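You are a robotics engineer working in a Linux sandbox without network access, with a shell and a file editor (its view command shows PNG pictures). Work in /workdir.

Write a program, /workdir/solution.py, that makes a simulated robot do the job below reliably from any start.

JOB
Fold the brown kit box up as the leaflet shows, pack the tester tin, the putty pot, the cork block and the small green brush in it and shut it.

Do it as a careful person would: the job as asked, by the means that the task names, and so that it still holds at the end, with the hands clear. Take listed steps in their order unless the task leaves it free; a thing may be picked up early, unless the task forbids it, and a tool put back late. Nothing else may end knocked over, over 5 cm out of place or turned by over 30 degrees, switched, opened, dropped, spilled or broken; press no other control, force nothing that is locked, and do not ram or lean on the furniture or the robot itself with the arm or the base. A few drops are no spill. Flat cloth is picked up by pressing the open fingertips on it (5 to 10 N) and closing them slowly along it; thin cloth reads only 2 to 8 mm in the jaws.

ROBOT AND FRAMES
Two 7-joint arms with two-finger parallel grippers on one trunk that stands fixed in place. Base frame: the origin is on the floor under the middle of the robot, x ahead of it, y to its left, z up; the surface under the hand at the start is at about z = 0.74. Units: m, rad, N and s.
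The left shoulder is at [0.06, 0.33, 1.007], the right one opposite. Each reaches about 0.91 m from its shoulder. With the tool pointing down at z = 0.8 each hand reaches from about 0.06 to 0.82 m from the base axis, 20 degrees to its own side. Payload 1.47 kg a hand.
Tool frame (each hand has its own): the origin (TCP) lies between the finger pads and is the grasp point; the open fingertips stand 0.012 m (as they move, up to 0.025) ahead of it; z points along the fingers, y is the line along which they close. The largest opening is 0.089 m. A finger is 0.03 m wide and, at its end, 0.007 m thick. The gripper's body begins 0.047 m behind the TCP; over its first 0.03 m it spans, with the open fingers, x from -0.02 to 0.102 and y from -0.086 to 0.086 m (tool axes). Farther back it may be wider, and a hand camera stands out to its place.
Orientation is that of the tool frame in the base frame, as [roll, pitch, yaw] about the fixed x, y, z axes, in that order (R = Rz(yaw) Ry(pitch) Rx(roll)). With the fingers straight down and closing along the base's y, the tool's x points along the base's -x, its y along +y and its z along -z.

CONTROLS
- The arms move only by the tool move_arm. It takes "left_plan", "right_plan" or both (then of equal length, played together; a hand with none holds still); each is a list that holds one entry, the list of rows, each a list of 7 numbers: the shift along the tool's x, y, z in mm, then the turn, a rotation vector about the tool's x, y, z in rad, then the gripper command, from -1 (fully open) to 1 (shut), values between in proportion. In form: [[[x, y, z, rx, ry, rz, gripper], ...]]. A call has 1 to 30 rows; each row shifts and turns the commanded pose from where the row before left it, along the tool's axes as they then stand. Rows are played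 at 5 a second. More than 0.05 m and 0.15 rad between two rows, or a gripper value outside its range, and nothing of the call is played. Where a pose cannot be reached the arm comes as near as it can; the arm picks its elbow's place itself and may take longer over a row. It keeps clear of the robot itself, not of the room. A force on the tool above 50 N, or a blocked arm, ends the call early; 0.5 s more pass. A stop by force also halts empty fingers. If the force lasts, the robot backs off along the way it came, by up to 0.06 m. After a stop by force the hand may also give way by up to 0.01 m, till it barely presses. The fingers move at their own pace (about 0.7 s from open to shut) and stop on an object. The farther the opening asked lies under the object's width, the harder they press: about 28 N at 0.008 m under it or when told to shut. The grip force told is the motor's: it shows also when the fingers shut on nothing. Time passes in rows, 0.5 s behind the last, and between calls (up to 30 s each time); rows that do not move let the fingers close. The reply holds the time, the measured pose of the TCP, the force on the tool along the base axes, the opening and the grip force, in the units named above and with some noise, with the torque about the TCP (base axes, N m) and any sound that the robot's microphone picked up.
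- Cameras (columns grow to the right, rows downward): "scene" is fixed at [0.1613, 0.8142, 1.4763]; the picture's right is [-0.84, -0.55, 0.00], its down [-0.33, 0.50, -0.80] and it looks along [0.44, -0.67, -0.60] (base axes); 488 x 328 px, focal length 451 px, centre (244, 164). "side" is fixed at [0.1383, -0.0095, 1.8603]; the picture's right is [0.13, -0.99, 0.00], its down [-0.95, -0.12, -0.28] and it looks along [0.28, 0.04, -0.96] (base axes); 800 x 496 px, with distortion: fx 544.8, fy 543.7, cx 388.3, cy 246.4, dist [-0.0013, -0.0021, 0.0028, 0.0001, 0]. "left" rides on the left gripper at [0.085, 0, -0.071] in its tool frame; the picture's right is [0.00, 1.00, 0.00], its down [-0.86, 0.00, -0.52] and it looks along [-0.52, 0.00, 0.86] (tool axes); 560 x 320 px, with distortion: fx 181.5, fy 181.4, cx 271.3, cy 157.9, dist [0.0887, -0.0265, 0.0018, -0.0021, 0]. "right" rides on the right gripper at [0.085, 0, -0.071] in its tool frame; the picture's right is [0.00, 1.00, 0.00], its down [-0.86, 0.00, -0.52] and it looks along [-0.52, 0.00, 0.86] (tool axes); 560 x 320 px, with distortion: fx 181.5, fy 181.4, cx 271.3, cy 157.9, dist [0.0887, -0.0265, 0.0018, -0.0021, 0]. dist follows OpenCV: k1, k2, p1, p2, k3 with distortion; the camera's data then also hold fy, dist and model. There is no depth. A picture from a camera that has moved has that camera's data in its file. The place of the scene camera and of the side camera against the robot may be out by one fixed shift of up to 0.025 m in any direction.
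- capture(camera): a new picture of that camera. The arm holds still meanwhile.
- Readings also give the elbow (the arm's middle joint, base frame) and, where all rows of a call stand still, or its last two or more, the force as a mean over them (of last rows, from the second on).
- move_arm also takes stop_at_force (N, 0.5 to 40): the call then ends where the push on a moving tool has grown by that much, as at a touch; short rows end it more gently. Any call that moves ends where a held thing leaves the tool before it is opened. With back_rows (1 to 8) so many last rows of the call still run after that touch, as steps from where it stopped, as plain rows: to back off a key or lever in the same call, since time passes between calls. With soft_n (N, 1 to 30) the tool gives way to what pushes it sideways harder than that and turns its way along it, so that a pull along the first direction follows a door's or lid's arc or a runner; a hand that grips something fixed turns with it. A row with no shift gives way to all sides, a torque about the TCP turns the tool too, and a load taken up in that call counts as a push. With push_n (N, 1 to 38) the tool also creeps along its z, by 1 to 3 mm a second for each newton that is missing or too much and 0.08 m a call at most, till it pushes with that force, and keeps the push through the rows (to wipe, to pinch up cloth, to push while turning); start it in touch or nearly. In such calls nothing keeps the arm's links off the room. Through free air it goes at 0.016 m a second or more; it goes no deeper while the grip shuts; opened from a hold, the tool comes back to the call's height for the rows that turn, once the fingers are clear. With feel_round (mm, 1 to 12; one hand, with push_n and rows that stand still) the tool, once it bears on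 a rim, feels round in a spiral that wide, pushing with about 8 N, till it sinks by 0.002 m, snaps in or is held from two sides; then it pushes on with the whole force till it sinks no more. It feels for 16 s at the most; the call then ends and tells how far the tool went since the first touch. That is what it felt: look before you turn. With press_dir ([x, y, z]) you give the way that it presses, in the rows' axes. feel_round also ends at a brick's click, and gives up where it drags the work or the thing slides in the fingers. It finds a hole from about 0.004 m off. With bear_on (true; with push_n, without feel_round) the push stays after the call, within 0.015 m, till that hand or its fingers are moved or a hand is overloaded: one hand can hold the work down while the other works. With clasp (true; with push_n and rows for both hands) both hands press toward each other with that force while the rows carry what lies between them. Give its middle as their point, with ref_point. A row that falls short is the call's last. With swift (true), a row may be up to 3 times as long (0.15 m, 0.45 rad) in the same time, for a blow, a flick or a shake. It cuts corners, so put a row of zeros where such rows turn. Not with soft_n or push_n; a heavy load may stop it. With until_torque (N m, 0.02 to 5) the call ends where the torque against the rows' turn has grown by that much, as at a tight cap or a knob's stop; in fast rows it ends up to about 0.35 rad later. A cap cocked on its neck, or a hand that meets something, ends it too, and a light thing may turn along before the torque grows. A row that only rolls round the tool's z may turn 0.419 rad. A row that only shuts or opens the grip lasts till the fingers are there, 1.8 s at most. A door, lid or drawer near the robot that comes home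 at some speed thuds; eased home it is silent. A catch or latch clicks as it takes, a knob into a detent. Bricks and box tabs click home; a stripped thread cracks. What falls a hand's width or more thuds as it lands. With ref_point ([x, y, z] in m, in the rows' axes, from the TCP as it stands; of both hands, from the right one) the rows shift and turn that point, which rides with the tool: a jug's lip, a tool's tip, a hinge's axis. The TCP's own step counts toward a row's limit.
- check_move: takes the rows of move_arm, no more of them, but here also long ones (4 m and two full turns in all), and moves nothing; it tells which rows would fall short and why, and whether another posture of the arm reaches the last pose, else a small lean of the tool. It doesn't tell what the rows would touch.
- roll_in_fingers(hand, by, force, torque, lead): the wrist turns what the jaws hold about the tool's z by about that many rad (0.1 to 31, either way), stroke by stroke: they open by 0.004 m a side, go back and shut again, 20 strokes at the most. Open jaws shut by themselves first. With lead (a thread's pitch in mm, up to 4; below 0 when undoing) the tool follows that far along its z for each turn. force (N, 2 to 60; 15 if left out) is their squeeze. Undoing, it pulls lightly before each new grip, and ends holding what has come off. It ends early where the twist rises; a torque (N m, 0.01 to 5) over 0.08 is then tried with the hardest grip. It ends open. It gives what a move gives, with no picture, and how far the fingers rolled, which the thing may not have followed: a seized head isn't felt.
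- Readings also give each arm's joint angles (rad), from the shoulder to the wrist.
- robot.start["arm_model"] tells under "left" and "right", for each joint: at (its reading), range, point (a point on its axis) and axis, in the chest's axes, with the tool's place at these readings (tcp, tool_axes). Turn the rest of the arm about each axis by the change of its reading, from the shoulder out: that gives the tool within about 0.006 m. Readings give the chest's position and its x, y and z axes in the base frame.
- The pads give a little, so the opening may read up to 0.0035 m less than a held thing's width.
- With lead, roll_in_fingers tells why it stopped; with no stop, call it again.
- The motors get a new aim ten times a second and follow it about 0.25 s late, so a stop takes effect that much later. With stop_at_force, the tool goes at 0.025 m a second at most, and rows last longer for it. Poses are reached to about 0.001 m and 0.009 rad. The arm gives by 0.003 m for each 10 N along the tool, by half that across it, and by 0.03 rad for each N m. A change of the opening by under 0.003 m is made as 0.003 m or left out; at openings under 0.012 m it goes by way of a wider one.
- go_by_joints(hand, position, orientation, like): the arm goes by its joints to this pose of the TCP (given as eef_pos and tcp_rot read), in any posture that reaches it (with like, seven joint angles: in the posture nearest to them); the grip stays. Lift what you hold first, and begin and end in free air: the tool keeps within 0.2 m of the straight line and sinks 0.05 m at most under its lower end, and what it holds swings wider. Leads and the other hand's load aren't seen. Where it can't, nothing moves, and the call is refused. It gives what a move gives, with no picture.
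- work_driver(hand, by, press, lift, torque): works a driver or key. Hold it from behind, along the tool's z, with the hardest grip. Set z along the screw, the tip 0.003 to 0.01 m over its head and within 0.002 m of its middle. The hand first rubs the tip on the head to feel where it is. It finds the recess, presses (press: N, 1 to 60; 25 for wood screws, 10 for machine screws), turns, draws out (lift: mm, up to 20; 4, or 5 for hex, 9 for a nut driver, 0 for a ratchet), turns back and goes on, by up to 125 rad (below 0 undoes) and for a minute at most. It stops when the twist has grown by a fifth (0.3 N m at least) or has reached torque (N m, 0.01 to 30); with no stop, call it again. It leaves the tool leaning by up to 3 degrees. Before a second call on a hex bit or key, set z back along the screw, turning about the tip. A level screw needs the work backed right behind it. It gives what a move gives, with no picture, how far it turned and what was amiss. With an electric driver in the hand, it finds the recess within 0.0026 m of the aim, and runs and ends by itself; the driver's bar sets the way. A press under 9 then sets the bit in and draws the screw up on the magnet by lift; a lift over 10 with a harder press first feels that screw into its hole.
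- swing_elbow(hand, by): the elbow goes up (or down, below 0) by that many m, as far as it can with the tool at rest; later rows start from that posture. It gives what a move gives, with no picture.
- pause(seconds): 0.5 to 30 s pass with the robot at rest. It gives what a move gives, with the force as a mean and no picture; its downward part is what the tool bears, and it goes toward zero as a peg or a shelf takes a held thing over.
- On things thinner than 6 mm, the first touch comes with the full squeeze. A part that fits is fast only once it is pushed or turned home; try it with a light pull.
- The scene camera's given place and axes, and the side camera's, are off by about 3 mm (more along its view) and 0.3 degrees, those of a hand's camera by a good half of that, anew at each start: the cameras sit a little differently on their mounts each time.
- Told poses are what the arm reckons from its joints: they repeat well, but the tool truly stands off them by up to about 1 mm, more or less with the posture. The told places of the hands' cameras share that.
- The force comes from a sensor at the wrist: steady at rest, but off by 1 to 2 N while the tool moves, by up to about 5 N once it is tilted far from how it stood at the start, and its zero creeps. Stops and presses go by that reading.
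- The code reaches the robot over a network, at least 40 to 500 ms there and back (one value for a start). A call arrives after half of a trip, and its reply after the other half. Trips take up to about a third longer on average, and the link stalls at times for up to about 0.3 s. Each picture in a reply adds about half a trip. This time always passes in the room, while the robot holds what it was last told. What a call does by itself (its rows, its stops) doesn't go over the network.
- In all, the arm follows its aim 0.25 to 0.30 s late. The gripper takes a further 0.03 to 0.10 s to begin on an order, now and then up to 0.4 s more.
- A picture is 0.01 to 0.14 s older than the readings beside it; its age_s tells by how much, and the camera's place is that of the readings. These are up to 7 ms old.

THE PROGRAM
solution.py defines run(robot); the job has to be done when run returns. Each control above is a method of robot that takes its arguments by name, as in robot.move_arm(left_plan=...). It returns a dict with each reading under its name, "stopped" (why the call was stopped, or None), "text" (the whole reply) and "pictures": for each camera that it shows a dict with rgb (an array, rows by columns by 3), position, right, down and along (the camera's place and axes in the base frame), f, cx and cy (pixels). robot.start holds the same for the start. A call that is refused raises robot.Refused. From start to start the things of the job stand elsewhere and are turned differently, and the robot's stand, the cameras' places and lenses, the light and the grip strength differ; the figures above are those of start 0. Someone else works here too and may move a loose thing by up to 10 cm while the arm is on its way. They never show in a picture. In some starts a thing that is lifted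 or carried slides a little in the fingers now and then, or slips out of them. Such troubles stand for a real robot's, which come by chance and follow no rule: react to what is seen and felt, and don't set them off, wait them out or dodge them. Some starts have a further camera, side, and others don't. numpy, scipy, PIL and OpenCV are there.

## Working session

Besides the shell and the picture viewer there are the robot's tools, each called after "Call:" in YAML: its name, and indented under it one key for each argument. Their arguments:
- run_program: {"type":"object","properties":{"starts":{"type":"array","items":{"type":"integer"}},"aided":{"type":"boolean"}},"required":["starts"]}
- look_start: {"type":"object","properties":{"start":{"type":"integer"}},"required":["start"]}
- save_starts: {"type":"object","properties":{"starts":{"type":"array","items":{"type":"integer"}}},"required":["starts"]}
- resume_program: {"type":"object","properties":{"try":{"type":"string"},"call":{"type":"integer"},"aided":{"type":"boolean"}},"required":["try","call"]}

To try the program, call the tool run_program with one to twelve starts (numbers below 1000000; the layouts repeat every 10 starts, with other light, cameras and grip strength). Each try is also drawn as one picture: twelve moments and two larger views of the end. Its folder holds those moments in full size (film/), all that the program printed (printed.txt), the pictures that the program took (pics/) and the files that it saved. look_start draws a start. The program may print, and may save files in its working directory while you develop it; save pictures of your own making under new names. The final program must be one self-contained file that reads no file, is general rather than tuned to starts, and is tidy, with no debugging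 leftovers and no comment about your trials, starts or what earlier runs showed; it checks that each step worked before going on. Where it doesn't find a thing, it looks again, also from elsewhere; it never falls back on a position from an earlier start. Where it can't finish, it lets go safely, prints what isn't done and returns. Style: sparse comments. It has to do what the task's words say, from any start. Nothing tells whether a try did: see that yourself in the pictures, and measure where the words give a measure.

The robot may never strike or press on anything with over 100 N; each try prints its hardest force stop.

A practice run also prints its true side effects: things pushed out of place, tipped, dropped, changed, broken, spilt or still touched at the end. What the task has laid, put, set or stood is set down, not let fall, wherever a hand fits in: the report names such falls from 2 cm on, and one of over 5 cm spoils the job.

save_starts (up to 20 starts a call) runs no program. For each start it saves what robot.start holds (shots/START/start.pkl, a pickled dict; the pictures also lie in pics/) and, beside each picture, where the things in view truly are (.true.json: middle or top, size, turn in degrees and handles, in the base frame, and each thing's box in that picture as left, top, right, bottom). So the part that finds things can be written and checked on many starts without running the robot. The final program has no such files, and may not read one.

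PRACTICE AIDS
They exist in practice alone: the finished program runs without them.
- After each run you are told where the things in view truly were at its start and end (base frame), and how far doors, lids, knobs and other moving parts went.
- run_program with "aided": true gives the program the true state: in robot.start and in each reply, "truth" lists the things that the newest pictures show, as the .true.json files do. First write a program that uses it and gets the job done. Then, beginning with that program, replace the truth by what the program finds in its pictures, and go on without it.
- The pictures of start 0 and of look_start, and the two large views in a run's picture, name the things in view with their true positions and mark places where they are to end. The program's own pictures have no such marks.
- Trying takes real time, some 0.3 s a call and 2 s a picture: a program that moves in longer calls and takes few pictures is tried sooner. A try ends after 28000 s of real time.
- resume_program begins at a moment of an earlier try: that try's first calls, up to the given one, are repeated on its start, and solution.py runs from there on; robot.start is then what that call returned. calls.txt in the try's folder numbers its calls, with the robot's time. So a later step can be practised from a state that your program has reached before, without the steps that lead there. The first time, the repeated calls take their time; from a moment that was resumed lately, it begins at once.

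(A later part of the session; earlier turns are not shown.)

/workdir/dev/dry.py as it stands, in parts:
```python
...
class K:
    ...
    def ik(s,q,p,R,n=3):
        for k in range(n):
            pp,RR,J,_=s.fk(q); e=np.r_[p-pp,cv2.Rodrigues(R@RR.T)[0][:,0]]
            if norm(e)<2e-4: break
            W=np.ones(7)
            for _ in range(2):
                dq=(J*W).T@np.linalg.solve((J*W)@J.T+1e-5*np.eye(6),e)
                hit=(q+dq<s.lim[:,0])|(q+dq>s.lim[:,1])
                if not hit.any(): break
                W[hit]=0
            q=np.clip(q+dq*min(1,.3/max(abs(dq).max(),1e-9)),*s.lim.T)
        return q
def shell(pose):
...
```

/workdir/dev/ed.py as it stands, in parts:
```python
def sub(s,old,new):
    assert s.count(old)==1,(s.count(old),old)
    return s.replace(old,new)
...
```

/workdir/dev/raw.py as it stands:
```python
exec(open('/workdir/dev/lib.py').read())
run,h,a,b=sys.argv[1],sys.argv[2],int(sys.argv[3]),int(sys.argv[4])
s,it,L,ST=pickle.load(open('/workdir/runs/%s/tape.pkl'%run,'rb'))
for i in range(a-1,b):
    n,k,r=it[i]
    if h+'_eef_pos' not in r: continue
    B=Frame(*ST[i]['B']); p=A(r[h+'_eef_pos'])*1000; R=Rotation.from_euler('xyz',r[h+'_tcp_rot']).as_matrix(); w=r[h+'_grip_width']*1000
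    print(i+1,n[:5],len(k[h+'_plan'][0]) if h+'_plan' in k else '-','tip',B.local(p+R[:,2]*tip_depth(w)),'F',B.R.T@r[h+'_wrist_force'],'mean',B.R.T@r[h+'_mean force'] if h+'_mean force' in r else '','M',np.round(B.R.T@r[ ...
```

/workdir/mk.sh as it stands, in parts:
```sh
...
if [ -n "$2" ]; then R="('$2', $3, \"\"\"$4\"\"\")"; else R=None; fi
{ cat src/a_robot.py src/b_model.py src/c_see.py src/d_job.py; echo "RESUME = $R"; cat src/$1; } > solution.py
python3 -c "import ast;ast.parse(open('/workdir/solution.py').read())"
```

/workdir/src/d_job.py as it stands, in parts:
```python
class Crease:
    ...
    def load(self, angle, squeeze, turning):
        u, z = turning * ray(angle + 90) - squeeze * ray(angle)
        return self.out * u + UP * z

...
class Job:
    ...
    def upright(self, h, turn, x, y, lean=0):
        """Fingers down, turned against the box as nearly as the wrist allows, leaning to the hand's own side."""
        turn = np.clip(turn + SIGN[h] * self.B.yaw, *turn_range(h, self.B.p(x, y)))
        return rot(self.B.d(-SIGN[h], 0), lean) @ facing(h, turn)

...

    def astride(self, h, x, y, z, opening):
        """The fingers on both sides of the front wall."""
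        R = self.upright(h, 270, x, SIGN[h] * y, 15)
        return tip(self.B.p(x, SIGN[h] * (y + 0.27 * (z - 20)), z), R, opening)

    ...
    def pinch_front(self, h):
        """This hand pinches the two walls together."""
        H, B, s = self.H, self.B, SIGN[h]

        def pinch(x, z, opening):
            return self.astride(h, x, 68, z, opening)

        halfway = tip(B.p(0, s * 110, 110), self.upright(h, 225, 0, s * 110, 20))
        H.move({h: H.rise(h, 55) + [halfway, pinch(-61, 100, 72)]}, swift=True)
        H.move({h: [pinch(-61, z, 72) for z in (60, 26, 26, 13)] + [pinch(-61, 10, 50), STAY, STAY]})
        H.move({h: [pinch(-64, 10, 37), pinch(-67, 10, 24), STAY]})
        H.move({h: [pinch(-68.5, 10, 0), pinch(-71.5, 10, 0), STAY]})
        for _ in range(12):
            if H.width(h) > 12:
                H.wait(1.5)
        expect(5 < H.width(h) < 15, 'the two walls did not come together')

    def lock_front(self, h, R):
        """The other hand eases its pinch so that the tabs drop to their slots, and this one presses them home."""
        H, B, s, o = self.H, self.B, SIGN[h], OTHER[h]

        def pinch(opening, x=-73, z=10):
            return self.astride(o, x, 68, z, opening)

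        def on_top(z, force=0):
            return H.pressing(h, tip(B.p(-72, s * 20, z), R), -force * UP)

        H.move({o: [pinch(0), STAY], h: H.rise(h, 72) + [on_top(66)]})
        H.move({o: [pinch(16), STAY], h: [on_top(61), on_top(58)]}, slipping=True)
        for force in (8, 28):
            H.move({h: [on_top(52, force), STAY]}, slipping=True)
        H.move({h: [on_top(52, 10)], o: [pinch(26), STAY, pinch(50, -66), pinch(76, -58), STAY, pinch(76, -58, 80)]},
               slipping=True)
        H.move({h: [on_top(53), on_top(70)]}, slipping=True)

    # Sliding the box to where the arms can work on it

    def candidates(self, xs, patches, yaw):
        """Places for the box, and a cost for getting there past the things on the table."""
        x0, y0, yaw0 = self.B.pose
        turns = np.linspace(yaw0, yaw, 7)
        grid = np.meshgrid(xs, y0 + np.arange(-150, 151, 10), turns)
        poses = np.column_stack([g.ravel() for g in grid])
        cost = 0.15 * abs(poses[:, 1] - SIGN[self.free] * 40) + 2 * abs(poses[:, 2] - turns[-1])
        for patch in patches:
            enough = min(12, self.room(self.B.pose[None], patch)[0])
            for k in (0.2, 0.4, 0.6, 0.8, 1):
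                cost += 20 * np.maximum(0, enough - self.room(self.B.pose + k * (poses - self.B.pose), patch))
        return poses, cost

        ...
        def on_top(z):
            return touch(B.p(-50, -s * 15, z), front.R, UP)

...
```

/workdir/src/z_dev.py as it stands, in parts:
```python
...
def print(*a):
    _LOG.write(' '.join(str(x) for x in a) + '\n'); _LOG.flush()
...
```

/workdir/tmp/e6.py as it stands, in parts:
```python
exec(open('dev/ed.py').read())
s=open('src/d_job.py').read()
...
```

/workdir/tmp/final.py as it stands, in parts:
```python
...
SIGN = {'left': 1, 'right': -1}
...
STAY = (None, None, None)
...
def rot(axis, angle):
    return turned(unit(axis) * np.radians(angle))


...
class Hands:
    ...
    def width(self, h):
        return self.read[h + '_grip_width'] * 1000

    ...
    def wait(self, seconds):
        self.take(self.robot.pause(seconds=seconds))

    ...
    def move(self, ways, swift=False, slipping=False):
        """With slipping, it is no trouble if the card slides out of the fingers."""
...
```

```bash
cd /workdir && python3 dev/raw.py 064_start60 left 7 22 | cut -c1-130; python3 - <<'E'
import pickle,glob,re,numpy as np
for d in sorted(glob.glob('/workdir/runs/0[45][3-9]_*')):
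    try: it=pickle.load(open(d+'/tape.pkl','rb'))[1]; log=open(d+'/log.txt').read()
    except Exception: continue
    m=re.findall(r'#(\d+) \d+ (?:lock|pinch)_front ([LR])\[-7[012]\.\d,-?6\d\.\d,[\d.]+\] F\S+ w\d+ (?!R|L)',log)
    if not m: continue
    i=int(m[0][0])-1; h={'L':'left','R':'right'}[m[0][1]]
    ws=[it[i][2][h+'_grip_width']*1000]; gs=[it[i][2][h+'_grip_force']]; i+=1
    while i<len(it) and it[i][0]=='pause': ws.append(it[i][2][h+'_grip_width']*1000); gs.append(it[i][2][h+'_grip_force']); i+=1
    print(d[-11:],'g%.0f'%np.median(gs),np.round(ws).astype(int).tolist())
E
```

```text
7 move_ 3 tip [-67.   66.1  10. ] F [-0.4  0.1 -0.2] mean  M [0.0, -0.02, -0.07] w26.7 g6 q [0.7, 0.3, -0.1, 2.3, 0.6, 0.5, 1.6] 
8 move_ 3 tip [-70.8  65.5   9.5] F [0.4 0.5 1.2] mean  M [0.07, -0.28, 0.08] w25.7 g17 q  
9 pause - tip [-71.   65.5   9.7] F [-0.8 -0.1  0.9] mean [ 0.1 -0.3  0.9] M [0.07, -0.23, 0.06] w25.1 g16 q  
10 pause - tip [-70.6  65.6  10.2] F [-0.7  0.1  1.6] mean [-0.5 -0.4  1.1] M [-0.03, -0.28, 0.0] w23.8 g17 q  
11 pause - tip [-70.7  65.5  10.1] F [-1.  -0.3  1.4] mean [-0.8 -0.1  1.6] M [0.1, -0.31, -0.04] w23.1 g16 q  
12 pause - tip [-71.3  66.    9.5] F [-1.2 -0.7  1.8] mean [-0.9 -0.6  1.8] M [0.09, -0.33, -0.07] w21.1 g16 q  
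13 pause - tip [-70.4  65.7   9.2] F [-0.2  0.3  1.5] mean [-0.8 -0.3  1.5] M [0.15, -0.24, 0.07] w18.8 g15 q  
14 pause - tip [-70.6  65.6   9.2] F [-0.4  0.1  1.4] mean [-0.2  0.3  1.4] M [0.18, -0.24, 0.07] w18.5 g14 q  
15 pause - tip [-70.6  65.5   9.2] F [-1.   0.   1.4] mean [-0.5  0.1  1.4] M [0.15, -0.26, 0.07] w18.2 g14 q  
16 pause - tip [-70.7  65.5   9.2] F [-0.7 -0.1  1.3] mean [-0.8 -0.1  1.3] M [0.13, -0.18, 0.04] w18.2 g14 q  
17 pause - tip [-70.6  65.5   9.1] F [-0.8 -0.1  1. ] mean [-0.9 -0.1  1.2] M [0.1, -0.18, 0.04] w17.5 g13 q  
18 pause - tip [-70.6  65.5   9.1] F [-1.  -0.2  1.1] mean [-0.8 -0.2  1.1] M [0.13, -0.2, 0.05] w17.5 g13 q  
19 pause - tip [-70.7  65.5   9.1] F [-0.8 -0.3  1.1] mean [-0.8 -0.2  1. ] M [0.14, -0.17, 0.03] w17.2 g12 q  
20 pause - tip [-71.3  65.5   9.6] F [ 0.   0.  -0.3] mean [-0.6 -0.3  0.8] M [0.03, 0.02, -0.02] w11.9 g14 q  
21 move_ 3 tip [-73.1  66.2   9.1] F [ 0.  -0.1 -0.7] mean  M [0.03, 0.05, 0.01] w9.2 g17 q  
22 move_ 2 tip [-73.   65.9  10. ] F [-0.1 -0.  -0.4] mean  M [-0.03, -0.03, 0.0] w16.5 g0 q  
/044_start2 g28 [9]
/045_start0 g24 [21]
/045_start2 g21 [16]
/045_start4 g17 [11]
/046_start0 g22 [20, 18, 18, 9]
/046_start1 g18 [20, 18, 17, 9]
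/046_start6 g23 [20, 18, 17, 9]
/046_start9 g21 [20, 19, 9]
/047_start3 g24 [21, 20, 9]
/047_start5 g16 [21, 18, 18, 17, 16, 9]
/047_start7 g23 [21, 20, 9]
/047_start8 g23 [20, 19, 18, 9]
048_start30 g23 [21, 19, 18, 9]
048_start33 g20 [23, 22, 18, 16, 11]
048_start34 g22 [21, 21, 12]
049_start42 g21 [20, 19, 18, 9]
049_start45 g23 [20, 14, 9]
049_start49 g22 [3]
053_start56 g16 [25, 24, 20, 18, 18, 17, 17, 9]
053_start57 g21 [20, 19, 18, 11]
053_start58 g19 [26, 25, 22, 21, 17, 16, 14, 9]
053_start59 g24 [21, 20, 9]
057_start61 g21 [20, 18, 17, 9]
057_start63 g18 [23, 21, 20, 17, 16, 15, 14, 9]
057_start68 g20 [21, 20, 16, 14, 9]
057_start69 g22 [9]
058_start60 g20 [10]
058_start62 g19 [18, 18, 18, 10]
058_start64 g22 [20, 20, 20, 9]
058_start65 g22 [22, 21, 19, 18, 18, 17, 10]
058_start66 g22 [21, 20, 9]
058_start67 g22 [22, 19, 10]
058_start73 g23 [20, 19, 18, 9]
058_start79 g16 [9]
```

```bash
cd /workdir && python3 - <<'E'
exec(open('dev/ed.py').read())
s=open('src/d_job.py').read()
s=sub(s,'''    def astride(self, h, x, y, z, opening):
        """The fingers on both sides of the front wall."""
        R = self.upright(h, 270, x, SIGN[h] * y, 15)
''','''    def astride(self, h, x, y, z, opening, tilt=0):
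        """The fingers on both sides of the front wall."""
        R = rot(self.B.d(0, -1), tilt) @ self.upright(h, 270, x, SIGN[h] * y, 15)
''')
s=sub(s,'''        """This hand pinches the two walls together."""
        H, B, s = self.H, self.B, SIGN[h]

        def pinch(x, z, opening):
            return self.astride(h, x, 68, z, opening)
''','''        """Pinches the two walls together, rocking so that the tabs ride over the floor."""
        H, B, s = self.H, self.B, SIGN[h]

        def pinch(x, z, opening, tilt=0):
            return self.astride(h, x, 68, z, opening, tilt)
''')
s=sub(s,"""            if H.width(h) > 12:
                H.wait(1.5)
""","""            if H.width(h) > 12:
                H.move({h: [pinch(-71.5, 10, 0, tilt) for tilt in (1.5, 3, 3, 3, 1.5, 0)]}, slipping=True)
""")
open('src/d_job.py','w').write(s)
E
./mk.sh z_dev.py 058_start60 72 "J.H.wait(0.5); note('x',HANDS); C=Crease(J.B.p(-76.5,-35),J.B.d(-1,0),J.upright('right',270,-190,-35)); J.raise_front('right',C,(0,0,0)); J.roll_front('right',C); J.pinch_front('left'); J.lock_front('right', C.R)"
```

```text
(no output)
```

Call:
resume_program:
  try: "058_start60"
  call: 72
  aided: true

```text
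start 60: the program ran to its end; ended at 206 s after 17 calls; force stops 0; side effects: none; picture: runs/065_start60/film.png
truly, at the start (base frame, m): brown kit box middle [0.499, -0.045, 0.741], turned -94.0 degrees; tester tin middle [0.402, 0.176, 0.751], turned 90.0 degrees; brown kit box inside top [0.5, -0.045, 0.743], turned -94.0 degrees; putty pot middle [0.344, -0.274, 0.751], turned 96.0 degrees; cork block middle [0.491, 0.198, 0.75], turned 76.0 degrees; small green brush middle [0.495, -0.371, 0.748], turned -67.0 degrees; brown kit box left front ear middle [0.406, 0.093, 0.741], turned to -0.0 degrees (shut 90.0, open 0.0); brown kit box left side middle [0.508, 0.086, 0.741], turned to 0.0 degrees (shut 90.0, open 0.0); brown kit box left back ear middle [0.609, 0.078, 0.741], turned to 0.0 degrees (shut 90.0, open 0.0); brown kit box front wall middle [0.398, -0.038, 0.741], turned to -0.0 degrees (shut 90.0, open 0.0); brown kit box wall top middle [0.37, -0.036, 0.741], turned to -0.0 degrees (shut 90.0, open 0.0); brown kit box inner wall middle [0.343, -0.034, 0.741], turned to -0.0 degrees (shut 90.0, open 0.0); brown kit box right side middle [0.489, -0.176, 0.741], turned to 0.0 degrees (shut 90.0, open 0.0); brown kit box right front ear middle [0.387, -0.168, 0.741], turned to -0.0 degrees (shut 90.0, open 0.0); brown kit box right back ear middle [0.59, -0.183, 0.741], turned to 0.0 degrees (shut 90.0, open 0.0); brown kit box back wall middle [0.6, -0.053, 0.741], turned to -0.0 degrees (shut 90.0, open 0.0)
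truly, at the end (base frame, m): brown kit box middle [0.5, -0.049, 0.742], turned -94.0 degrees; tester tin middle [0.402, 0.176, 0.751], turned 90.0 degrees; brown kit box inside top [0.502, -0.049, 0.743], turned -94.0 degrees; putty pot middle [0.344, -0.274, 0.751], turned 96.0 degrees; cork block middle [0.581, 0.197, 0.75], turned 76.0 degrees; small green brush middle [0.495, -0.371, 0.748], turned -67.0 degrees; brown kit box wall top middle [0.427, -0.043, 0.791], turned to 89.0 degrees (shut 90.0, open 0.0); brown kit box inner wall middle [0.43, -0.044, 0.767], turned to 90.2 degrees (shut 90.0, open 0.0); brown kit box front wall middle [0.423, -0.043, 0.766], turned to 89.4 degrees (shut 90.0, open 0.0); brown kit box left front ear middle [0.432, 0.033, 0.765], turned to 89.6 degrees (shut 90.0, open 0.0); brown kit box right front ear middle [0.421, -0.12, 0.765], turned to 89.6 degrees (shut 90.0, open 0.0); brown kit box left side middle [0.508, 0.057, 0.766], turned to 91.5 degrees (shut 90.0, open 0.0); brown kit box right side middle [0.492, -0.154, 0.766], turned to 91.5 degrees (shut 90.0, open 0.0); brown kit box left back ear middle [0.577, 0.024, 0.765], turned to 93.1 degrees (shut 90.0, open 0.0); brown kit box right back ear middle [0.564, -0.132, 0.765], turned to 96.4 degrees (shut 90.0, open 0.0); brown kit box back wall middle [0.601, -0.056, 0.742], turned to -0.1 degrees (shut 90.0, open 0.0)
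truly, parts that move: brown kit box left front ear turns from 90 (shut) to 0 (open) degrees: -0 at the start, -0 to 92.6 on the way, 89.6 at the end; brown kit box left side turns from 90 (shut) to 0 (open) degrees: 0 at the start, 0 to 92.1 on the way, 91.5 at the end; brown kit box left back ear turns from 90 (shut) to 0 (open) degrees: 0 at the start, 0 to 93.3 on the way, 93.1 at the end; brown kit box front wall turns from 90 (shut) to 0 (open) degrees: -0 at the start, -0 to 90.6 on the way, 89.4 at the end; brown kit box wall top turns from 90 (shut) to 0 (open) degrees: -0 at the start, -0 to 97.6 on the way, 89 at the end; brown kit box inner wall turns from 90 (shut) to 0 (open) degrees: -0 at the start, -0 to 108.5 on the way, 90.2 at the end; brown kit box right side turns from 90 (shut) to 0 (open) degrees: 0 at the start, 0 to 92 on the way, 91.5 at the end; brown kit box right front ear turns from 90 (shut) to 0 (open) degrees: -0 at the start, -0 to 94.8 on the way, 89.6 at the end
```

```bash
cd /workdir && cat runs/065_start60/log.txt | cut -c1-200; python3 dev/raw.py 065_start60 left 7 14 | cut -c1-130
```

```text
#1 179 x L[32.0,19.1,3.1] F[4.2,5.0,34.4] R[-194.4,-18.9,5.0] F[-0.0,-0.1,0.2] iw=16 lbe=93 lfe=92 ls=92 rbe=97 rfe=95 rs=92 wt=8 
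#2 182 raise_front R[-57.7,-36.4,70.7] F[-2.3,1.0,4.3] fw=91 iw=33 wt=23 box(1,-0,1) 
#3 184 roll_front R[-50.4,-36.3,47.4] F[1.9,1.6,10.3] iw=42 wt=70 box(1,-0,1) 
#4 185 roll_front R[-46.5,-36.7,33.4] F[2.7,-0.8,10.1] fw=88 iw=45 rfe=91 wt=92 box(1,-0,1) 
#5 187 pinch_front L[-60.9,90.6,100.7] F[0.1,0.0,-0.2] w72 lfe=90 box(1,-0,1) 
#6 189 pinch_front L[-60.3,66.0,10.2] F[0.1,-0.3,-0.2] w50 
#7 190 pinch_front L[-66.9,65.8,9.7] F[-0.4,0.2,-0.2] w27 iw=61 wt=98 box(-2,-1,-1) 
#8 192 pinch_front L[-70.9,65.6,9.6] F[0.4,-0.3,-0.4] w25 iw=68 wt=93 box(-5,-2,0) 
#9 193 pinch_front L[-71.3,65.3,10.1] F[-0.2,-0.9,1.4] w19 iw=90 wt=79 
#10 196 pinch_front L[-71.2,65.7,9.5] F[-0.4,-0.0,0.4] w13 fw=90 iw=105 wt=70 
#11 198 pinch_front L[-71.4,66.1,9.3] F[0.0,-0.2,-0.9] w9 iw=108 box(3,-2,0) 
#12 200 lock_front L[-72.3,65.4,9.0] F[0.0,0.0,-0.6] w9 R[-71.7,-20.1,65.6] F[0.1,0.2,0.3] box(2,-2,0) 
#13 201 lock_front L[-72.6,66.1,10.3] F[-0.0,0.3,-0.3] w16 R[-72.1,-20.1,57.4] F[-0.1,-0.0,0.4] iw=104 wt=75 box(1,-2,0) 
#14 202 lock_front R[-72.1,-20.6,52.3] F[-1.0,-1.6,10.7] iw=97 wt=82 box(1,-2,0) heard: click, click 
#15 203 lock_front R[-72.0,-20.7,51.6] F[0.2,-0.8,29.2] iw=90 wt=89 box(1,-2,0) 
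#16 205 lock_front L[-58.6,85.0,79.9] F[-0.2,-0.1,-0.1] w76 R[-72.2,-20.7,51.8] F[0.3,-0.1,9.8] box(1,-2,0) 
#17 206 lock_front R[-72.4,-20.7,68.8] F[0.3,-0.1,0.1] box(1,-2,0) 
DONE
7 move_ 3 tip [-66.9  65.8   9.7] F [-0.4  0.2 -0.2] mean  M [-0.01, 0.02, -0.05] w26.7 g6 q [0.7, 0.3, -0.1, 2.3, 0.6, 0.4, 1.6] 
8 move_ 3 tip [-70.9  65.6   9.6] F [ 0.4 -0.3 -0.4] mean  M [-0.07, -0.04, 0.04] w25.1 g16 q  
9 move_ 6 tip [-71.3  65.3  10.1] F [-0.2 -0.9  1.4] mean  M [-0.02, -0.29, -0.13] w19.1 g20 q  
10 move_ 6 tip [-71.2  65.7   9.5] F [-0.4 -0.   0.4] mean  M [-0.12, -0.15, -0.03] w13.2 g17 q  
11 move_ 6 tip [-71.4  66.1   9.3] F [ 0.  -0.2 -0.9] mean  M [0.07, 0.05, 0.01] w9.2 g16 q  
12 move_ 3 tip [-72.3  65.4   9. ] F [ 0.   0.  -0.6] mean  M [0.04, 0.08, -0.01] w9.2 g16 q  
13 move_ 2 tip [-72.6  66.1  10.3] F [-0.   0.3 -0.3] mean  M [-0.05, 0.01, 0.0] w15.5 g0 q  
14 move_ - tip [-72.7  66.1  10.2] F [-0.   0.1 -0.3] mean  M [-0.03, 0.01, 0.01] w15.5 g0 q  
```

```bash
cd /workdir && cp src/d_job.py tmp/d_job_simple_lock.py && python3 - <<'E'
exec(open('dev/ed.py').read())
s=open('src/d_job.py').read()
s=sub(s,"""            H.move({h: [on_top(52, force), STAY]}, slipping=True)
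        H.move({h: [on_top(52, 10)], o:""","""            H.move({h: [on_top(52, force), STAY]}, slipping=True)
        if 'click' not in H.heard:
            H.move({h: [on_top(58)], o: [STAY, pinch(0), STAY, STAY, STAY]}, slipping=True)
            H.move({h: [on_top(52, force) for force in (8, 18, 28)]}, slipping=True)
            H.move({o: [pinch(14), STAY, STAY]}, slipping=True)
        H.move({h: [on_top(52, 10)], o:""")
open('src/d_job.py','w').write(s)
E
./mk.sh z_dev.py 058_start60 79 "C=Crease(J.B.p(-76.5,-20),J.B.d(-1,0),J.upright('right',270,-190,-20)); J.lock_front('right', C.R); J.H.wait(1); note('x',HANDS)"
```

```text
(no output)
```

Call:
resume_program:
  try: "058_start60"
  call: 79
  aided: true

```text
start 60: the program ran to its end; ended at 206 s after 10 calls; force stops 0; side effects: none; picture: runs/066_start60/film.png
truly, at the start (base frame, m): brown kit box middle [0.499, -0.045, 0.741], turned -94.0 degrees; tester tin middle [0.402, 0.176, 0.751], turned 90.0 degrees; brown kit box inside top [0.5, -0.045, 0.743], turned -94.0 degrees; putty pot middle [0.344, -0.274, 0.751], turned 96.0 degrees; cork block middle [0.491, 0.198, 0.75], turned 76.0 degrees; small green brush middle [0.495, -0.371, 0.748], turned -67.0 degrees; brown kit box left front ear middle [0.406, 0.093, 0.741], turned to -0.0 degrees (shut 90.0, open 0.0); brown kit box left side middle [0.508, 0.086, 0.741], turned to 0.0 degrees (shut 90.0, open 0.0); brown kit box left back ear middle [0.609, 0.078, 0.741], turned to 0.0 degrees (shut 90.0, open 0.0); brown kit box front wall middle [0.398, -0.038, 0.741], turned to -0.0 degrees (shut 90.0, open 0.0); brown kit box wall top middle [0.37, -0.036, 0.741], turned to -0.0 degrees (shut 90.0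, open 0.0); brown kit box inner wall middle [0.343, -0.034, 0.741], turned to -0.0 degrees (shut 90.0, open 0.0); brown kit box right side middle [0.489, -0.176, 0.741], turned to 0.0 degrees (shut 90.0, open 0.0); brown kit box right front ear middle [0.387, -0.168, 0.741], turned to -0.0 degrees (shut 90.0, open 0.0); brown kit box right back ear middle [0.59, -0.183, 0.741], turned to 0.0 degrees (shut 90.0, open 0.0); brown kit box back wall middle [0.6, -0.053, 0.741], turned to -0.0 degrees (shut 90.0, open 0.0)
truly, at the end (base frame, m): brown kit box middle [0.5, -0.047, 0.742], turned -94.0 degrees; tester tin middle [0.402, 0.176, 0.751], turned 90.0 degrees; brown kit box inside top [0.502, -0.047, 0.743], turned -94.0 degrees; putty pot middle [0.344, -0.274, 0.751], turned 96.0 degrees; cork block middle [0.581, 0.197, 0.75], turned 76.0 degrees; small green brush middle [0.495, -0.371, 0.748], turned -67.0 degrees; brown kit box wall top middle [0.427, -0.042, 0.791], turned to 85.5 degrees (shut 90.0, open 0.0); brown kit box inner wall middle [0.431, -0.042, 0.767], turned to 93.6 degrees (shut 90.0, open 0.0); brown kit box front wall middle [0.424, -0.041, 0.766], turned to 89.4 degrees (shut 90.0, open 0.0); brown kit box left front ear middle [0.433, 0.035, 0.765], turned to 89.6 degrees (shut 90.0, open 0.0); brown kit box right front ear middle [0.421, -0.118, 0.765], turned to 89.6 degrees (shut 90.0, open 0.0); brown kit box left side middle [0.508, 0.058, 0.766], turned to 91.5 degrees (shut 90.0, open 0.0); brown kit box right side middle [0.492, -0.153, 0.766], turned to 91.5 degrees (shut 90.0, open 0.0); brown kit box left back ear middle [0.578, 0.026, 0.765], turned to 93.1 degrees (shut 90.0, open 0.0); brown kit box right back ear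 middle [0.564, -0.131, 0.765], turned to 96.3 degrees (shut 90.0, open 0.0); brown kit box back wall middle [0.601, -0.055, 0.742], turned to -0.1 degrees (shut 90.0, open 0.0)
truly, parts that move: brown kit box left front ear turns from 90 (shut) to 0 (open) degrees: -0 at the start, -0 to 94 on the way, 89.6 at the end; brown kit box left side turns from 90 (shut) to 0 (open) degrees: 0 at the start, 0 to 92.1 on the way, 91.5 at the end; brown kit box left back ear turns from 90 (shut) to 0 (open) degrees: 0 at the start, 0 to 93.3 on the way, 93.1 at the end; brown kit box front wall turns from 90 (shut) to 0 (open) degrees: -0 at the start, -0 to 90.7 on the way, 89.4 at the end; brown kit box wall top turns from 90 (shut) to 0 (open) degrees: -0 at the start, -0 to 85.5 on the way, 85.5 at the end; brown kit box inner wall turns from 90 (shut) to 0 (open) degrees: -0 at the start, -0 to 110.4 on the way, 93.6 at the end; brown kit box right side turns from 90 (shut) to 0 (open) degrees: 0 at the start, 0 to 92 on the way, 91.5 at the end; brown kit box right front ear turns from 90 (shut) to 0 (open) degrees: -0 at the start, -0 to 94.8 on the way, 89.6 at the end
```

```bash
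cd /workdir && cat runs/066_start60/log.txt | cut -c1-240
```

```text
#1 193 lock_front L[-72.9,65.4,8.7] F[0.1,0.0,-0.1] w9 R[-71.2,-19.4,65.2] F[0.1,0.2,0.4] fw=90 iw=110 lbe=93 lfe=90 ls=92 rbe=96 rfe=90 rs=92 wt=70 
#2 194 lock_front L[-72.7,65.6,9.3] F[0.0,-0.2,-0.4] w18 R[-71.6,-19.7,57.5] F[0.2,0.2,0.3] iw=103 wt=66 box(-3,-0,0) 
#3 195 lock_front R[-71.0,-19.6,52.7] F[0.6,-0.2,10.8] iw=97 wt=73 box(-2,-0,0) 
#4 196 lock_front R[-70.8,-19.5,51.6] F[1.5,1.4,27.3] iw=95 wt=75 box(-2,-0,0) 
#5 198 lock_front L[-72.7,65.8,9.6] F[-0.1,0.0,-0.0] w9 R[-71.5,-19.7,57.3] F[-0.0,0.0,0.2] iw=110 wt=70 
#6 200 lock_front R[-71.1,-20.1,53.0] F[-1.0,-0.1,30.9] 
#7 201 lock_front L[-73.0,65.9,9.5] F[0.1,-0.1,-0.4] w14 iw=94 wt=85 heard: click, click 
#8 203 lock_front L[-57.7,85.1,79.8] F[-0.1,0.1,-0.3] w76 R[-71.1,-20.0,51.9] F[-0.8,-1.2,12.5] 
#9 204 lock_front R[-71.2,-20.0,69.4] F[0.2,0.0,-0.1] 
#10 206 x L[-57.5,84.9,79.4] F[-0.1,0.0,-0.3] w76 R[-71.2,-20.0,69.3] F[0.0,0.0,0.1] 
DONE
```

```bash
cd /workdir && python3 - <<'E'
exec(open('dev/ed.py').read())
s=open('src/d_job.py').read()
s=sub(s,"""        if 'click' not in H.heard:
            H.move({h: [on_top(58)], o: [STAY, pinch(0), STAY, STAY, STAY]}, slipping=True)
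            H.move({h: [on_top(52, force) for force in (8, 18, 28)]}, slipping=True)
            H.move({o: [pinch(14), STAY, STAY]}, slipping=True)
""","""        for _ in range(2):
            if 'click' not in H.heard:
                # Under load the tabs drop before they can spring past the slots.
                H.move({h: [on_top(58)], o: [STAY, pinch(0), STAY, STAY, STAY]}, slipping=True)
                H.move({h: [on_top(52, force) for force in (8, 18, 28)]}, slipping=True)
                H.move({o: [pinch(14), STAY, STAY], h: [STAY, STAY, on_top(51, 28)]}, slipping=True)
""")
s=sub(s,"        x0, y0, yaw0 = self.B.pose\n","        _, y0, yaw0 = self.B.pose\n")
open('src/d_job.py','w').write(s)
E
sed -n 424,470p src/d_job.py; ./mk.sh z_dev.py; export OMP_NUM_THREADS=1; timeout 550 python3 dev/dry.py 0 3 9 2>&1 | tail -30 | cut -c1-200
```

```text
        H.move({h: [pinch(-68.5, 10, 0), pinch(-71.5, 10, 0), STAY]})
        for _ in range(12):
            if H.width(h) > 12:
                H.move({h: [pinch(-71.5, 10, 0, tilt) for tilt in (1.5, 3, 3, 3, 1.5, 0)]}, slipping=True)
        expect(5 < H.width(h) < 15, 'the two walls did not come together')

    def lock_front(self, h, R):
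        """The other hand eases its pinch so that the tabs drop to their slots, and this one presses them home."""
        H, B, s, o = self.H, self.B, SIGN[h], OTHER[h]

        def pinch(opening, x=-73, z=10):
            return self.astride(o, x, 68, z, opening)

        def on_top(z, force=0):
            return H.pressing(h, tip(B.p(-72, s * 20, z), R), -force * UP)

        H.move({o: [pinch(0), STAY], h: H.rise(h, 72) + [on_top(66)]})
        H.move({o: [pinch(16), STAY], h: [on_top(61), on_top(58)]}, slipping=True)
        for force in (8, 28):
            H.move({h: [on_top(52, force), STAY]}, slipping=True)
        for _ in range(2):
            if 'click' not in H.heard:
                # Under load the tabs drop before they can spring past the slots.
                H.move({h: [on_top(58)], o: [STAY, pinch(0), STAY, STAY, STAY]}, slipping=True)
                H.move({h: [on_top(52, force) for force in (8, 18, 28)]}, slipping=True)
                H.move({o: [pinch(14), STAY, STAY], h: [STAY, STAY, on_top(51, 28)]}, slipping=True)
        H.move({h: [on_top(52, 10)], o: [pinch(26), STAY, pinch(50, -66), pinch(76, -58), STAY, pinch(76, -58, 80)]},
               slipping=True)
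        H.move({h: [on_top(53), on_top(70)]}, slipping=True)

    # Sliding the box to where the arms can work on it

    def candidates(self, xs, patches, yaw):
        """Places for the box, and a cost for getting there past the things on the table."""
        _, y0, yaw0 = self.B.pose
        turns = np.linspace(yaw0, yaw, 7)
        grid = np.meshgrid(xs, y0 + np.arange(-150, 151, 10), turns)
        poses = np.column_stack([g.ravel() for g in grid])
        cost = 0.15 * abs(poses[:, 1] - SIGN[self.free] * 40) + 2 * abs(poses[:, 2] - turns[-1])
        for patch in patches:
            enough = min(12, self.room(self.B.pose[None], patch)[0])
            for k in (0.2, 0.4, 0.6, 0.8, 1):
                cost += 20 * np.maximum(0, enough - self.room(self.B.pose + k * (poses - self.B.pose), patch))
        return poses, cost

    def place_inland(self):
        x, y, yaw = self.B.pose
layout 0 [499. -45.  -4.]
  folding the flap        29s j7  2.21  1.93 err   0 hh   1 leaf 153 item 133 j6 0.5 j4 1.0 j135 1.3 wr 279  bend:239 row 12/13
  shutting the lid        50s j7 -2.44  1.87 err   0 hh  11 leaf 130 item 999 j6 -0.7 j4 0.8 j135 2.4 wr 306  move:269 row 0/5
  end [470.  -35.8  -2. ] [-1.1 -0.6  1.6  2.2 -2.1 -0.6 -0.1] [ 1.3  0.2 -1.3  2.2  0.6  1.  -0.3]
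layout 3 [458.  37.  13.]
  folding the flap        25s j7  0.82  1.89 err   0 hh   0 leaf 182 item  75 j6 0.4 j4 1.0 j135 0.8 wr 339  bend:239 row 12/13
  shutting the lid        52s j7 -2.41  1.90 err   0 hh  11 leaf 252 item 999 j6 -0.2 j4 0.8 j135 2.5 wr 277  move:269 row 0/5
  end [470.  -40.6  -2. ] [-1.4  0.2  2.2  2.6 -0.9  0.3 -1.5] [ 0.9  0.1 -0.9  2.2  0.5  1.  -0.2]
layout 9 [457.  85. -15.]
  folding the flap        28s j7  1.82  2.29 err   0 hh   1 leaf 137 item  96 j6 0.7 j4 1.0 j135 1.2 wr 356  bend:239 row 12/13
  folding the right wing  33s j7  0.30  2.21 err   0 hh  16 leaf 137 item   2 j6 0.6 j4 1.0 j135 0.5 wr 403  
  packing the tester tin  26s j7 -2.05 -1.00 err   3 hh 102 leaf 116 item  33 j6 0.4 j4 2.0 j135 2.5 wr 361  
  shutting the lid        52s j7 -2.25  1.92 err   0 hh  11 leaf 175 item 999 j6 -0.2 j4 0.8 j135 2.5 wr 279  move:269 row 0/5
  end [470.  -38.3  -2. ] [-1.3  0.2  2.1  2.6 -1.   0.3 -1.5] [ 0.8  0.1 -0.8  2.2  0.5  1.  -0.2]
```

Call:
run_program:
  starts: [80,81,82,83,84,85,86,87,88,89]

```text
start 80: the program ran to its end; ended at 639 s after 266 calls; force stops 0; side effects: none; picture: runs/067_start80/film.png
truly, at the start (base frame, m): brown kit box middle [0.499, -0.045, 0.741], turned -94.0 degrees; tester tin middle [0.402, 0.176, 0.751], turned 90.0 degrees; brown kit box inside top [0.5, -0.045, 0.743], turned -94.0 degrees; putty pot middle [0.344, -0.274, 0.751], turned 96.0 degrees; cork block middle [0.491, 0.198, 0.75], turned 76.0 degrees; small green brush middle [0.494, -0.371, 0.748], turned -67.0 degrees; brown kit box left side middle [0.508, 0.086, 0.741], turned to 0.0 degrees (shut 90.0, open 0.0); brown kit box left front ear middle [0.406, 0.093, 0.741], turned to -0.0 degrees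 (shut 90.0, open 0.0); brown kit box left back ear middle [0.609, 0.078, 0.741], turned to 0.0 degrees (shut 90.0, open 0.0); brown kit box front wall middle [0.398, -0.038, 0.741], turned to -0.0 degrees (shut 90.0, open 0.0); brown kit box right front ear middle [0.387, -0.168, 0.741], turned to -0.0 degrees (shut 90.0, open 0.0); brown kit box wall top middle [0.37, -0.036, 0.741], turned to -0.0 degrees (shut 90.0, open 0.0); brown kit box right side middle [0.489, -0.176, 0.741], turned to 0.0 degrees (shut 90.0, open 0.0); brown kit box back wall middle [0.6, -0.053, 0.741], turned to -0.0 degrees (shut 90.0, open 0.0); brown kit box inner wall middle [0.343, -0.034, 0.741], turned to -0.0 degrees (shut 90.0, open 0.0); brown kit box left lid wing middle [0.707, 0.06, 0.741], turned to 0.0 degrees (shut 90.0, open 0.0)
truly, at the end (base frame, m): brown kit box middle [0.469, -0.037, 0.741], turned -92.0 degrees; tester tin middle [0.464, 0.029, 0.754], turned 51.0 degrees; brown kit box inside top [0.47, -0.037, 0.743], turned -92.0 degrees; putty pot middle [0.457, -0.104, 0.754], turned 127.0 degrees; cork block middle [0.448, -0.039, 0.753], turned 178.0 degrees; small green brush middle [0.511, -0.038, 0.751], turned -92.0 degrees; brown kit box wall top middle [0.395, -0.034, 0.791], turned to 88.3 degrees (shut 90.0, open 0.0); brown kit box lid flap middle [0.403, -0.035, 0.768], turned to 86.4 degrees (shut 90.0, open 0.0); brown kit box front wall middle [0.392, -0.034, 0.766], turned to 89.4 degrees (shut 90.0, open 0.0); brown kit box inner wall middle [0.399, -0.035, 0.767], turned to 90.9 degrees (shut 90.0, open 0.0); brown kit box lid middle [0.476, -0.038, 0.79], turned to 93.3 degrees (shut 90.0, open 0.0); brown kit box left front ear middle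 [0.398, 0.042, 0.765], turned to 89.6 degrees (shut 90.0, open 0.0); brown kit box right front ear middle [0.392, -0.111, 0.765], turned to 89.6 degrees (shut 90.0, open 0.0); brown kit box right lid wing middle [0.469, -0.138, 0.771], turned to 94.3 degrees (shut 90.0, open 0.0); brown kit box left lid wing middle [0.477, 0.063, 0.771], turned to 94.3 degrees (shut 90.0, open 0.0); brown kit box right side middle [0.464, -0.143, 0.766], turned to 91.5 degrees (shut 90.0, open 0.0)
truly, parts that move: brown kit box left side turns from 90 (shut) to 0 (open) degrees: 0 at the start, 0 to 154 on the way, 91.5 at the end; brown kit box left front ear turns from 90 (shut) to 0 (open) degrees: -0 at the start, -56.6 to 166.7 on the way, 89.6 at the end; brown kit box left back ear turns from 90 (shut) to 0 (open) degrees: 0 at the start, -56.5 to 168.9 on the way, 89.5 at the end; brown kit box front wall turns from 90 (shut) to 0 (open) degrees: -0 at the start, -0 to 90.7 on the way, 89.4 at the end; brown kit box right front ear turns from 90 (shut) to 0 (open) degrees: -0 at the start, -55.1 to 165.4 on the way, 89.6 at the end; brown kit box wall top turns from 90 (shut) to 0 (open) degrees: -0 at the start, -0 to 97.1 on the way, 88.3 at the end; brown kit box right side turns from 90 (shut) to 0 (open) degrees: 0 at the start, 0 to 153.6 on the way, 91.5 at the end; brown kit box back wall turns from 90 (shut) to 0 (open) degrees: -0 at the start, -0.5 to 90.6 on the way, 87.5 at the end

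start 81: the program ran to its end; ended at 523 s after 241 calls; force stops 0; side effects: none; picture: runs/067_start81/film.png
truly, at the start (base frame, m): brown kit box middle [0.465, -0.046, 0.741], turned -98.0 degrees; tester tin middle [0.372, 0.168, 0.751], turned -18.0 degrees; brown kit box inside top [0.467, -0.046, 0.743], turned -98.0 degrees; putty pot middle [0.363, -0.247, 0.751], turned -178.0 degrees; cork block middle [0.519, 0.255, 0.75], turned -18.0 degrees; small green brush middle [0.544, -0.344, 0.748], turned 179.0 degrees; brown kit box right back ear middle [0.546, -0.19, 0.741], turned to 0.0 degrees (shut 90.0, open 0.0); brown kit box right lid wing middle [0.646, -0.193, 0.741], turned to 0.0 degrees (shut 90.0, open 0.0); brown kit box left front ear middle [0.382, 0.098, 0.741], turned to -0.0 degrees (shut 90.0, open 0.0); brown kit box left side middle [0.483, 0.084, 0.741], turned to 0.0 degrees (shut 90.0, open 0.0); brown kit box right side middle [0.446, -0.176, 0.741], turned to 0.0 degrees (shut 90.0, open 0.0); brown kit box left back ear middle [0.583, 0.07, 0.741], turned to 0.0 degrees (shut 90.0, open 0.0); brown kit box lid middle [0.66, -0.074, 0.741], turned to 0.0 degrees (shut 90.0, open 0.0); brown kit box back wall middle [0.565, -0.06, 0.741], turned to -0.0 degrees (shut 90.0, open 0.0); brown kit box front wall middle [0.365, -0.032, 0.741], turned to -0.0 degrees (shut 90.0, open 0.0); brown kit box wall top middle [0.337, -0.028, 0.741], turned to -0.0 degrees (shut 90.0, open 0.0)
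truly, at the end (base frame, m): brown kit box middle [0.471, -0.04, 0.741], turned -93.0 degrees; tester tin middle [0.471, 0.025, 0.754], turned -55.0 degrees; brown kit box inside top [0.473, -0.04, 0.743], turned -93.0 degrees; putty pot middle [0.461, -0.106, 0.754], turned -151.0 degrees; cork block middle [0.456, -0.041, 0.753], turned -3.0 degrees; small green brush middle [0.52, -0.041, 0.751], turned -94.0 degrees; brown kit box wall top middle [0.398, -0.036, 0.791], turned to 87.4 degrees (shut 90.0, open 0.0); brown kit box lid flap middle [0.406, -0.036, 0.769], turned to 86.7 degrees (shut 90.0, open 0.0); brown kit box lid middle [0.478, -0.04, 0.79], turned to 93.0 degrees (shut 90.0, open 0.0); brown kit box front wall middle [0.395, -0.036, 0.766], turned to 89.4 degrees (shut 90.0, open 0.0); brown kit box inner wall middle [0.402, -0.036, 0.767], turned to 91.8 degrees (shut 90.0, open 0.0); brown kit box left front ear middle [0.402, 0.041, 0.765], turned to 89.6 degrees (shut 90.0, open 0.0); brown kit box right lid wing middle [0.47, -0.14, 0.771], turned to 93.7 degrees (shut 90.0, open 0.0); brown kit box left lid wing middle [0.481, 0.06, 0.771], turned to 96.4 degrees (shut 90.0, open 0.0); brown kit box right front ear middle [0.394, -0.112, 0.765], turned to 89.6 degrees (shut 90.0, open 0.0); brown kit box right side middle [0.466, -0.145, 0.766], turned to 91.5 degrees (shut 90.0, open 0.0)
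truly, parts that move: brown kit box right back ear turns from 90 (shut) to 0 (open) degrees: 0 at the start, -53.8 to 170.4 on the way, 89.5 at the end; brown kit box right lid wing turns from 90 (shut) to 0 (open) degrees: 0 at the start, 0 to 158.7 on the way, 93.7 at the end; brown kit box left front ear turns from 90 (shut) to 0 (open) degrees: -0 at the start, -56 to 163.5 on the way, 89.6 at the end; brown kit box left side turns from 90 (shut) to 0 (open) degrees: 0 at the start, 0 to 153.9 on the way, 91.4 at the end; brown kit box right side turns from 90 (shut) to 0 (open) degrees: 0 at the start, 0 to 153.2 on the way, 91.5 at the end; brown kit box left back ear turns from 90 (shut) to 0 (open) degrees: 0 at the start, -56 to 169.2 on the way, 89.5 at the end; brown kit box lid turns from 90 (shut) to 0 (open) degrees: 0 at the start, -0.7 to 93 on the way, 93 at the end; brown kit box back wall turns from 90 (shut) to 0 (open) degrees: -0 at the start, -0.5 to 90 on the way, 87.5 at the end

start 82: the program ran to its end; ended at 640 s after 281 calls; force stops 0; side effects: none; picture: runs/067_start82/film.png
truly, at the start (base frame, m): brown kit box middle [0.434, -0.053, 0.741], turned -78.0 degrees; tester tin middle [0.372, 0.245, 0.751], turned 96.0 degrees; brown kit box inside top [0.436, -0.053, 0.743], turned -78.0 degrees; putty pot middle [0.37, -0.313, 0.751], turned -86.0 degrees; cork block middle [0.511, 0.228, 0.75], turned -98.0 degrees; small green brush middle [0.509, -0.308, 0.748], turned -48.0 degrees; brown kit box left side middle [0.406, 0.075, 0.741], turned to 0.0 degrees (shut 90.0, open 0.0); brown kit box left back ear middle [0.504, 0.096, 0.741], turned to 0.0 degrees (shut 90.0, open 0.0); brown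 kit box right front ear middle [0.362, -0.203, 0.741], turned to -0.0 degrees (shut 90.0, open 0.0); brown kit box right side middle [0.462, -0.181, 0.741], turned to 0.0 degrees (shut 90.0, open 0.0); brown kit box back wall middle [0.533, -0.032, 0.741], turned to -0.0 degrees (shut 90.0, open 0.0); brown kit box left lid wing middle [0.604, 0.107, 0.741], turned to 0.0 degrees (shut 90.0, open 0.0); brown kit box left front ear middle [0.306, 0.053, 0.741], turned to -0.0 degrees (shut 90.0, open 0.0); brown kit box lid middle [0.627, -0.011, 0.741], turned to 0.0 degrees (shut 90.0, open 0.0); brown kit box front wall middle [0.335, -0.075, 0.741], turned to -0.0 degrees (shut 90.0, open 0.0); brown kit box right back ear middle [0.56, -0.16, 0.741], turned to 0.0 degrees (shut 90.0, open 0.0)
truly, at the end (base frame, m): brown kit box middle [0.461, -0.043, 0.741], turned -92.0 degrees; tester tin middle [0.457, 0.02, 0.754], turned 64.0 degrees; brown kit box inside top [0.462, -0.043, 0.743], turned -92.0 degrees; putty pot middle [0.45, -0.112, 0.754], turned -29.0 degrees; cork block middle [0.443, -0.047, 0.753], turned -2.0 degrees; small green brush middle [0.506, -0.045, 0.751], turned -92.0 degrees; brown kit box wall top middle [0.387, -0.04, 0.79], turned to 91.0 degrees (shut 90.0, open 0.0); brown kit box lid flap middle [0.395, -0.04, 0.768], turned to 86.2 degrees (shut 90.0, open 0.0); brown kit box front wall middle [0.384, -0.039, 0.766], turned to 89.4 degrees (shut 90.0, open 0.0); brown kit box lid middle [0.468, -0.043, 0.789], turned to 93.4 degrees (shut 90.0, open 0.0); brown kit box inner wall middle [0.391, -0.04, 0.766], turned to 88.2 degrees (shut 90.0, open 0.0); brown kit box left front ear middle [0.391, 0.037, 0.765], turned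 to 89.6 degrees (shut 90.0, open 0.0); brown kit box right front ear middle [0.384, -0.117, 0.766], turned to 89.6 degrees (shut 90.0, open 0.0); brown kit box right lid wing middle [0.461, -0.144, 0.771], turned to 93.8 degrees (shut 90.0, open 0.0); brown kit box left lid wing middle [0.469, 0.057, 0.771], turned to 95.8 degrees (shut 90.0, open 0.0); brown kit box right side middle [0.456, -0.149, 0.766], turned to 90.1 degrees (shut 90.0, open 0.0)
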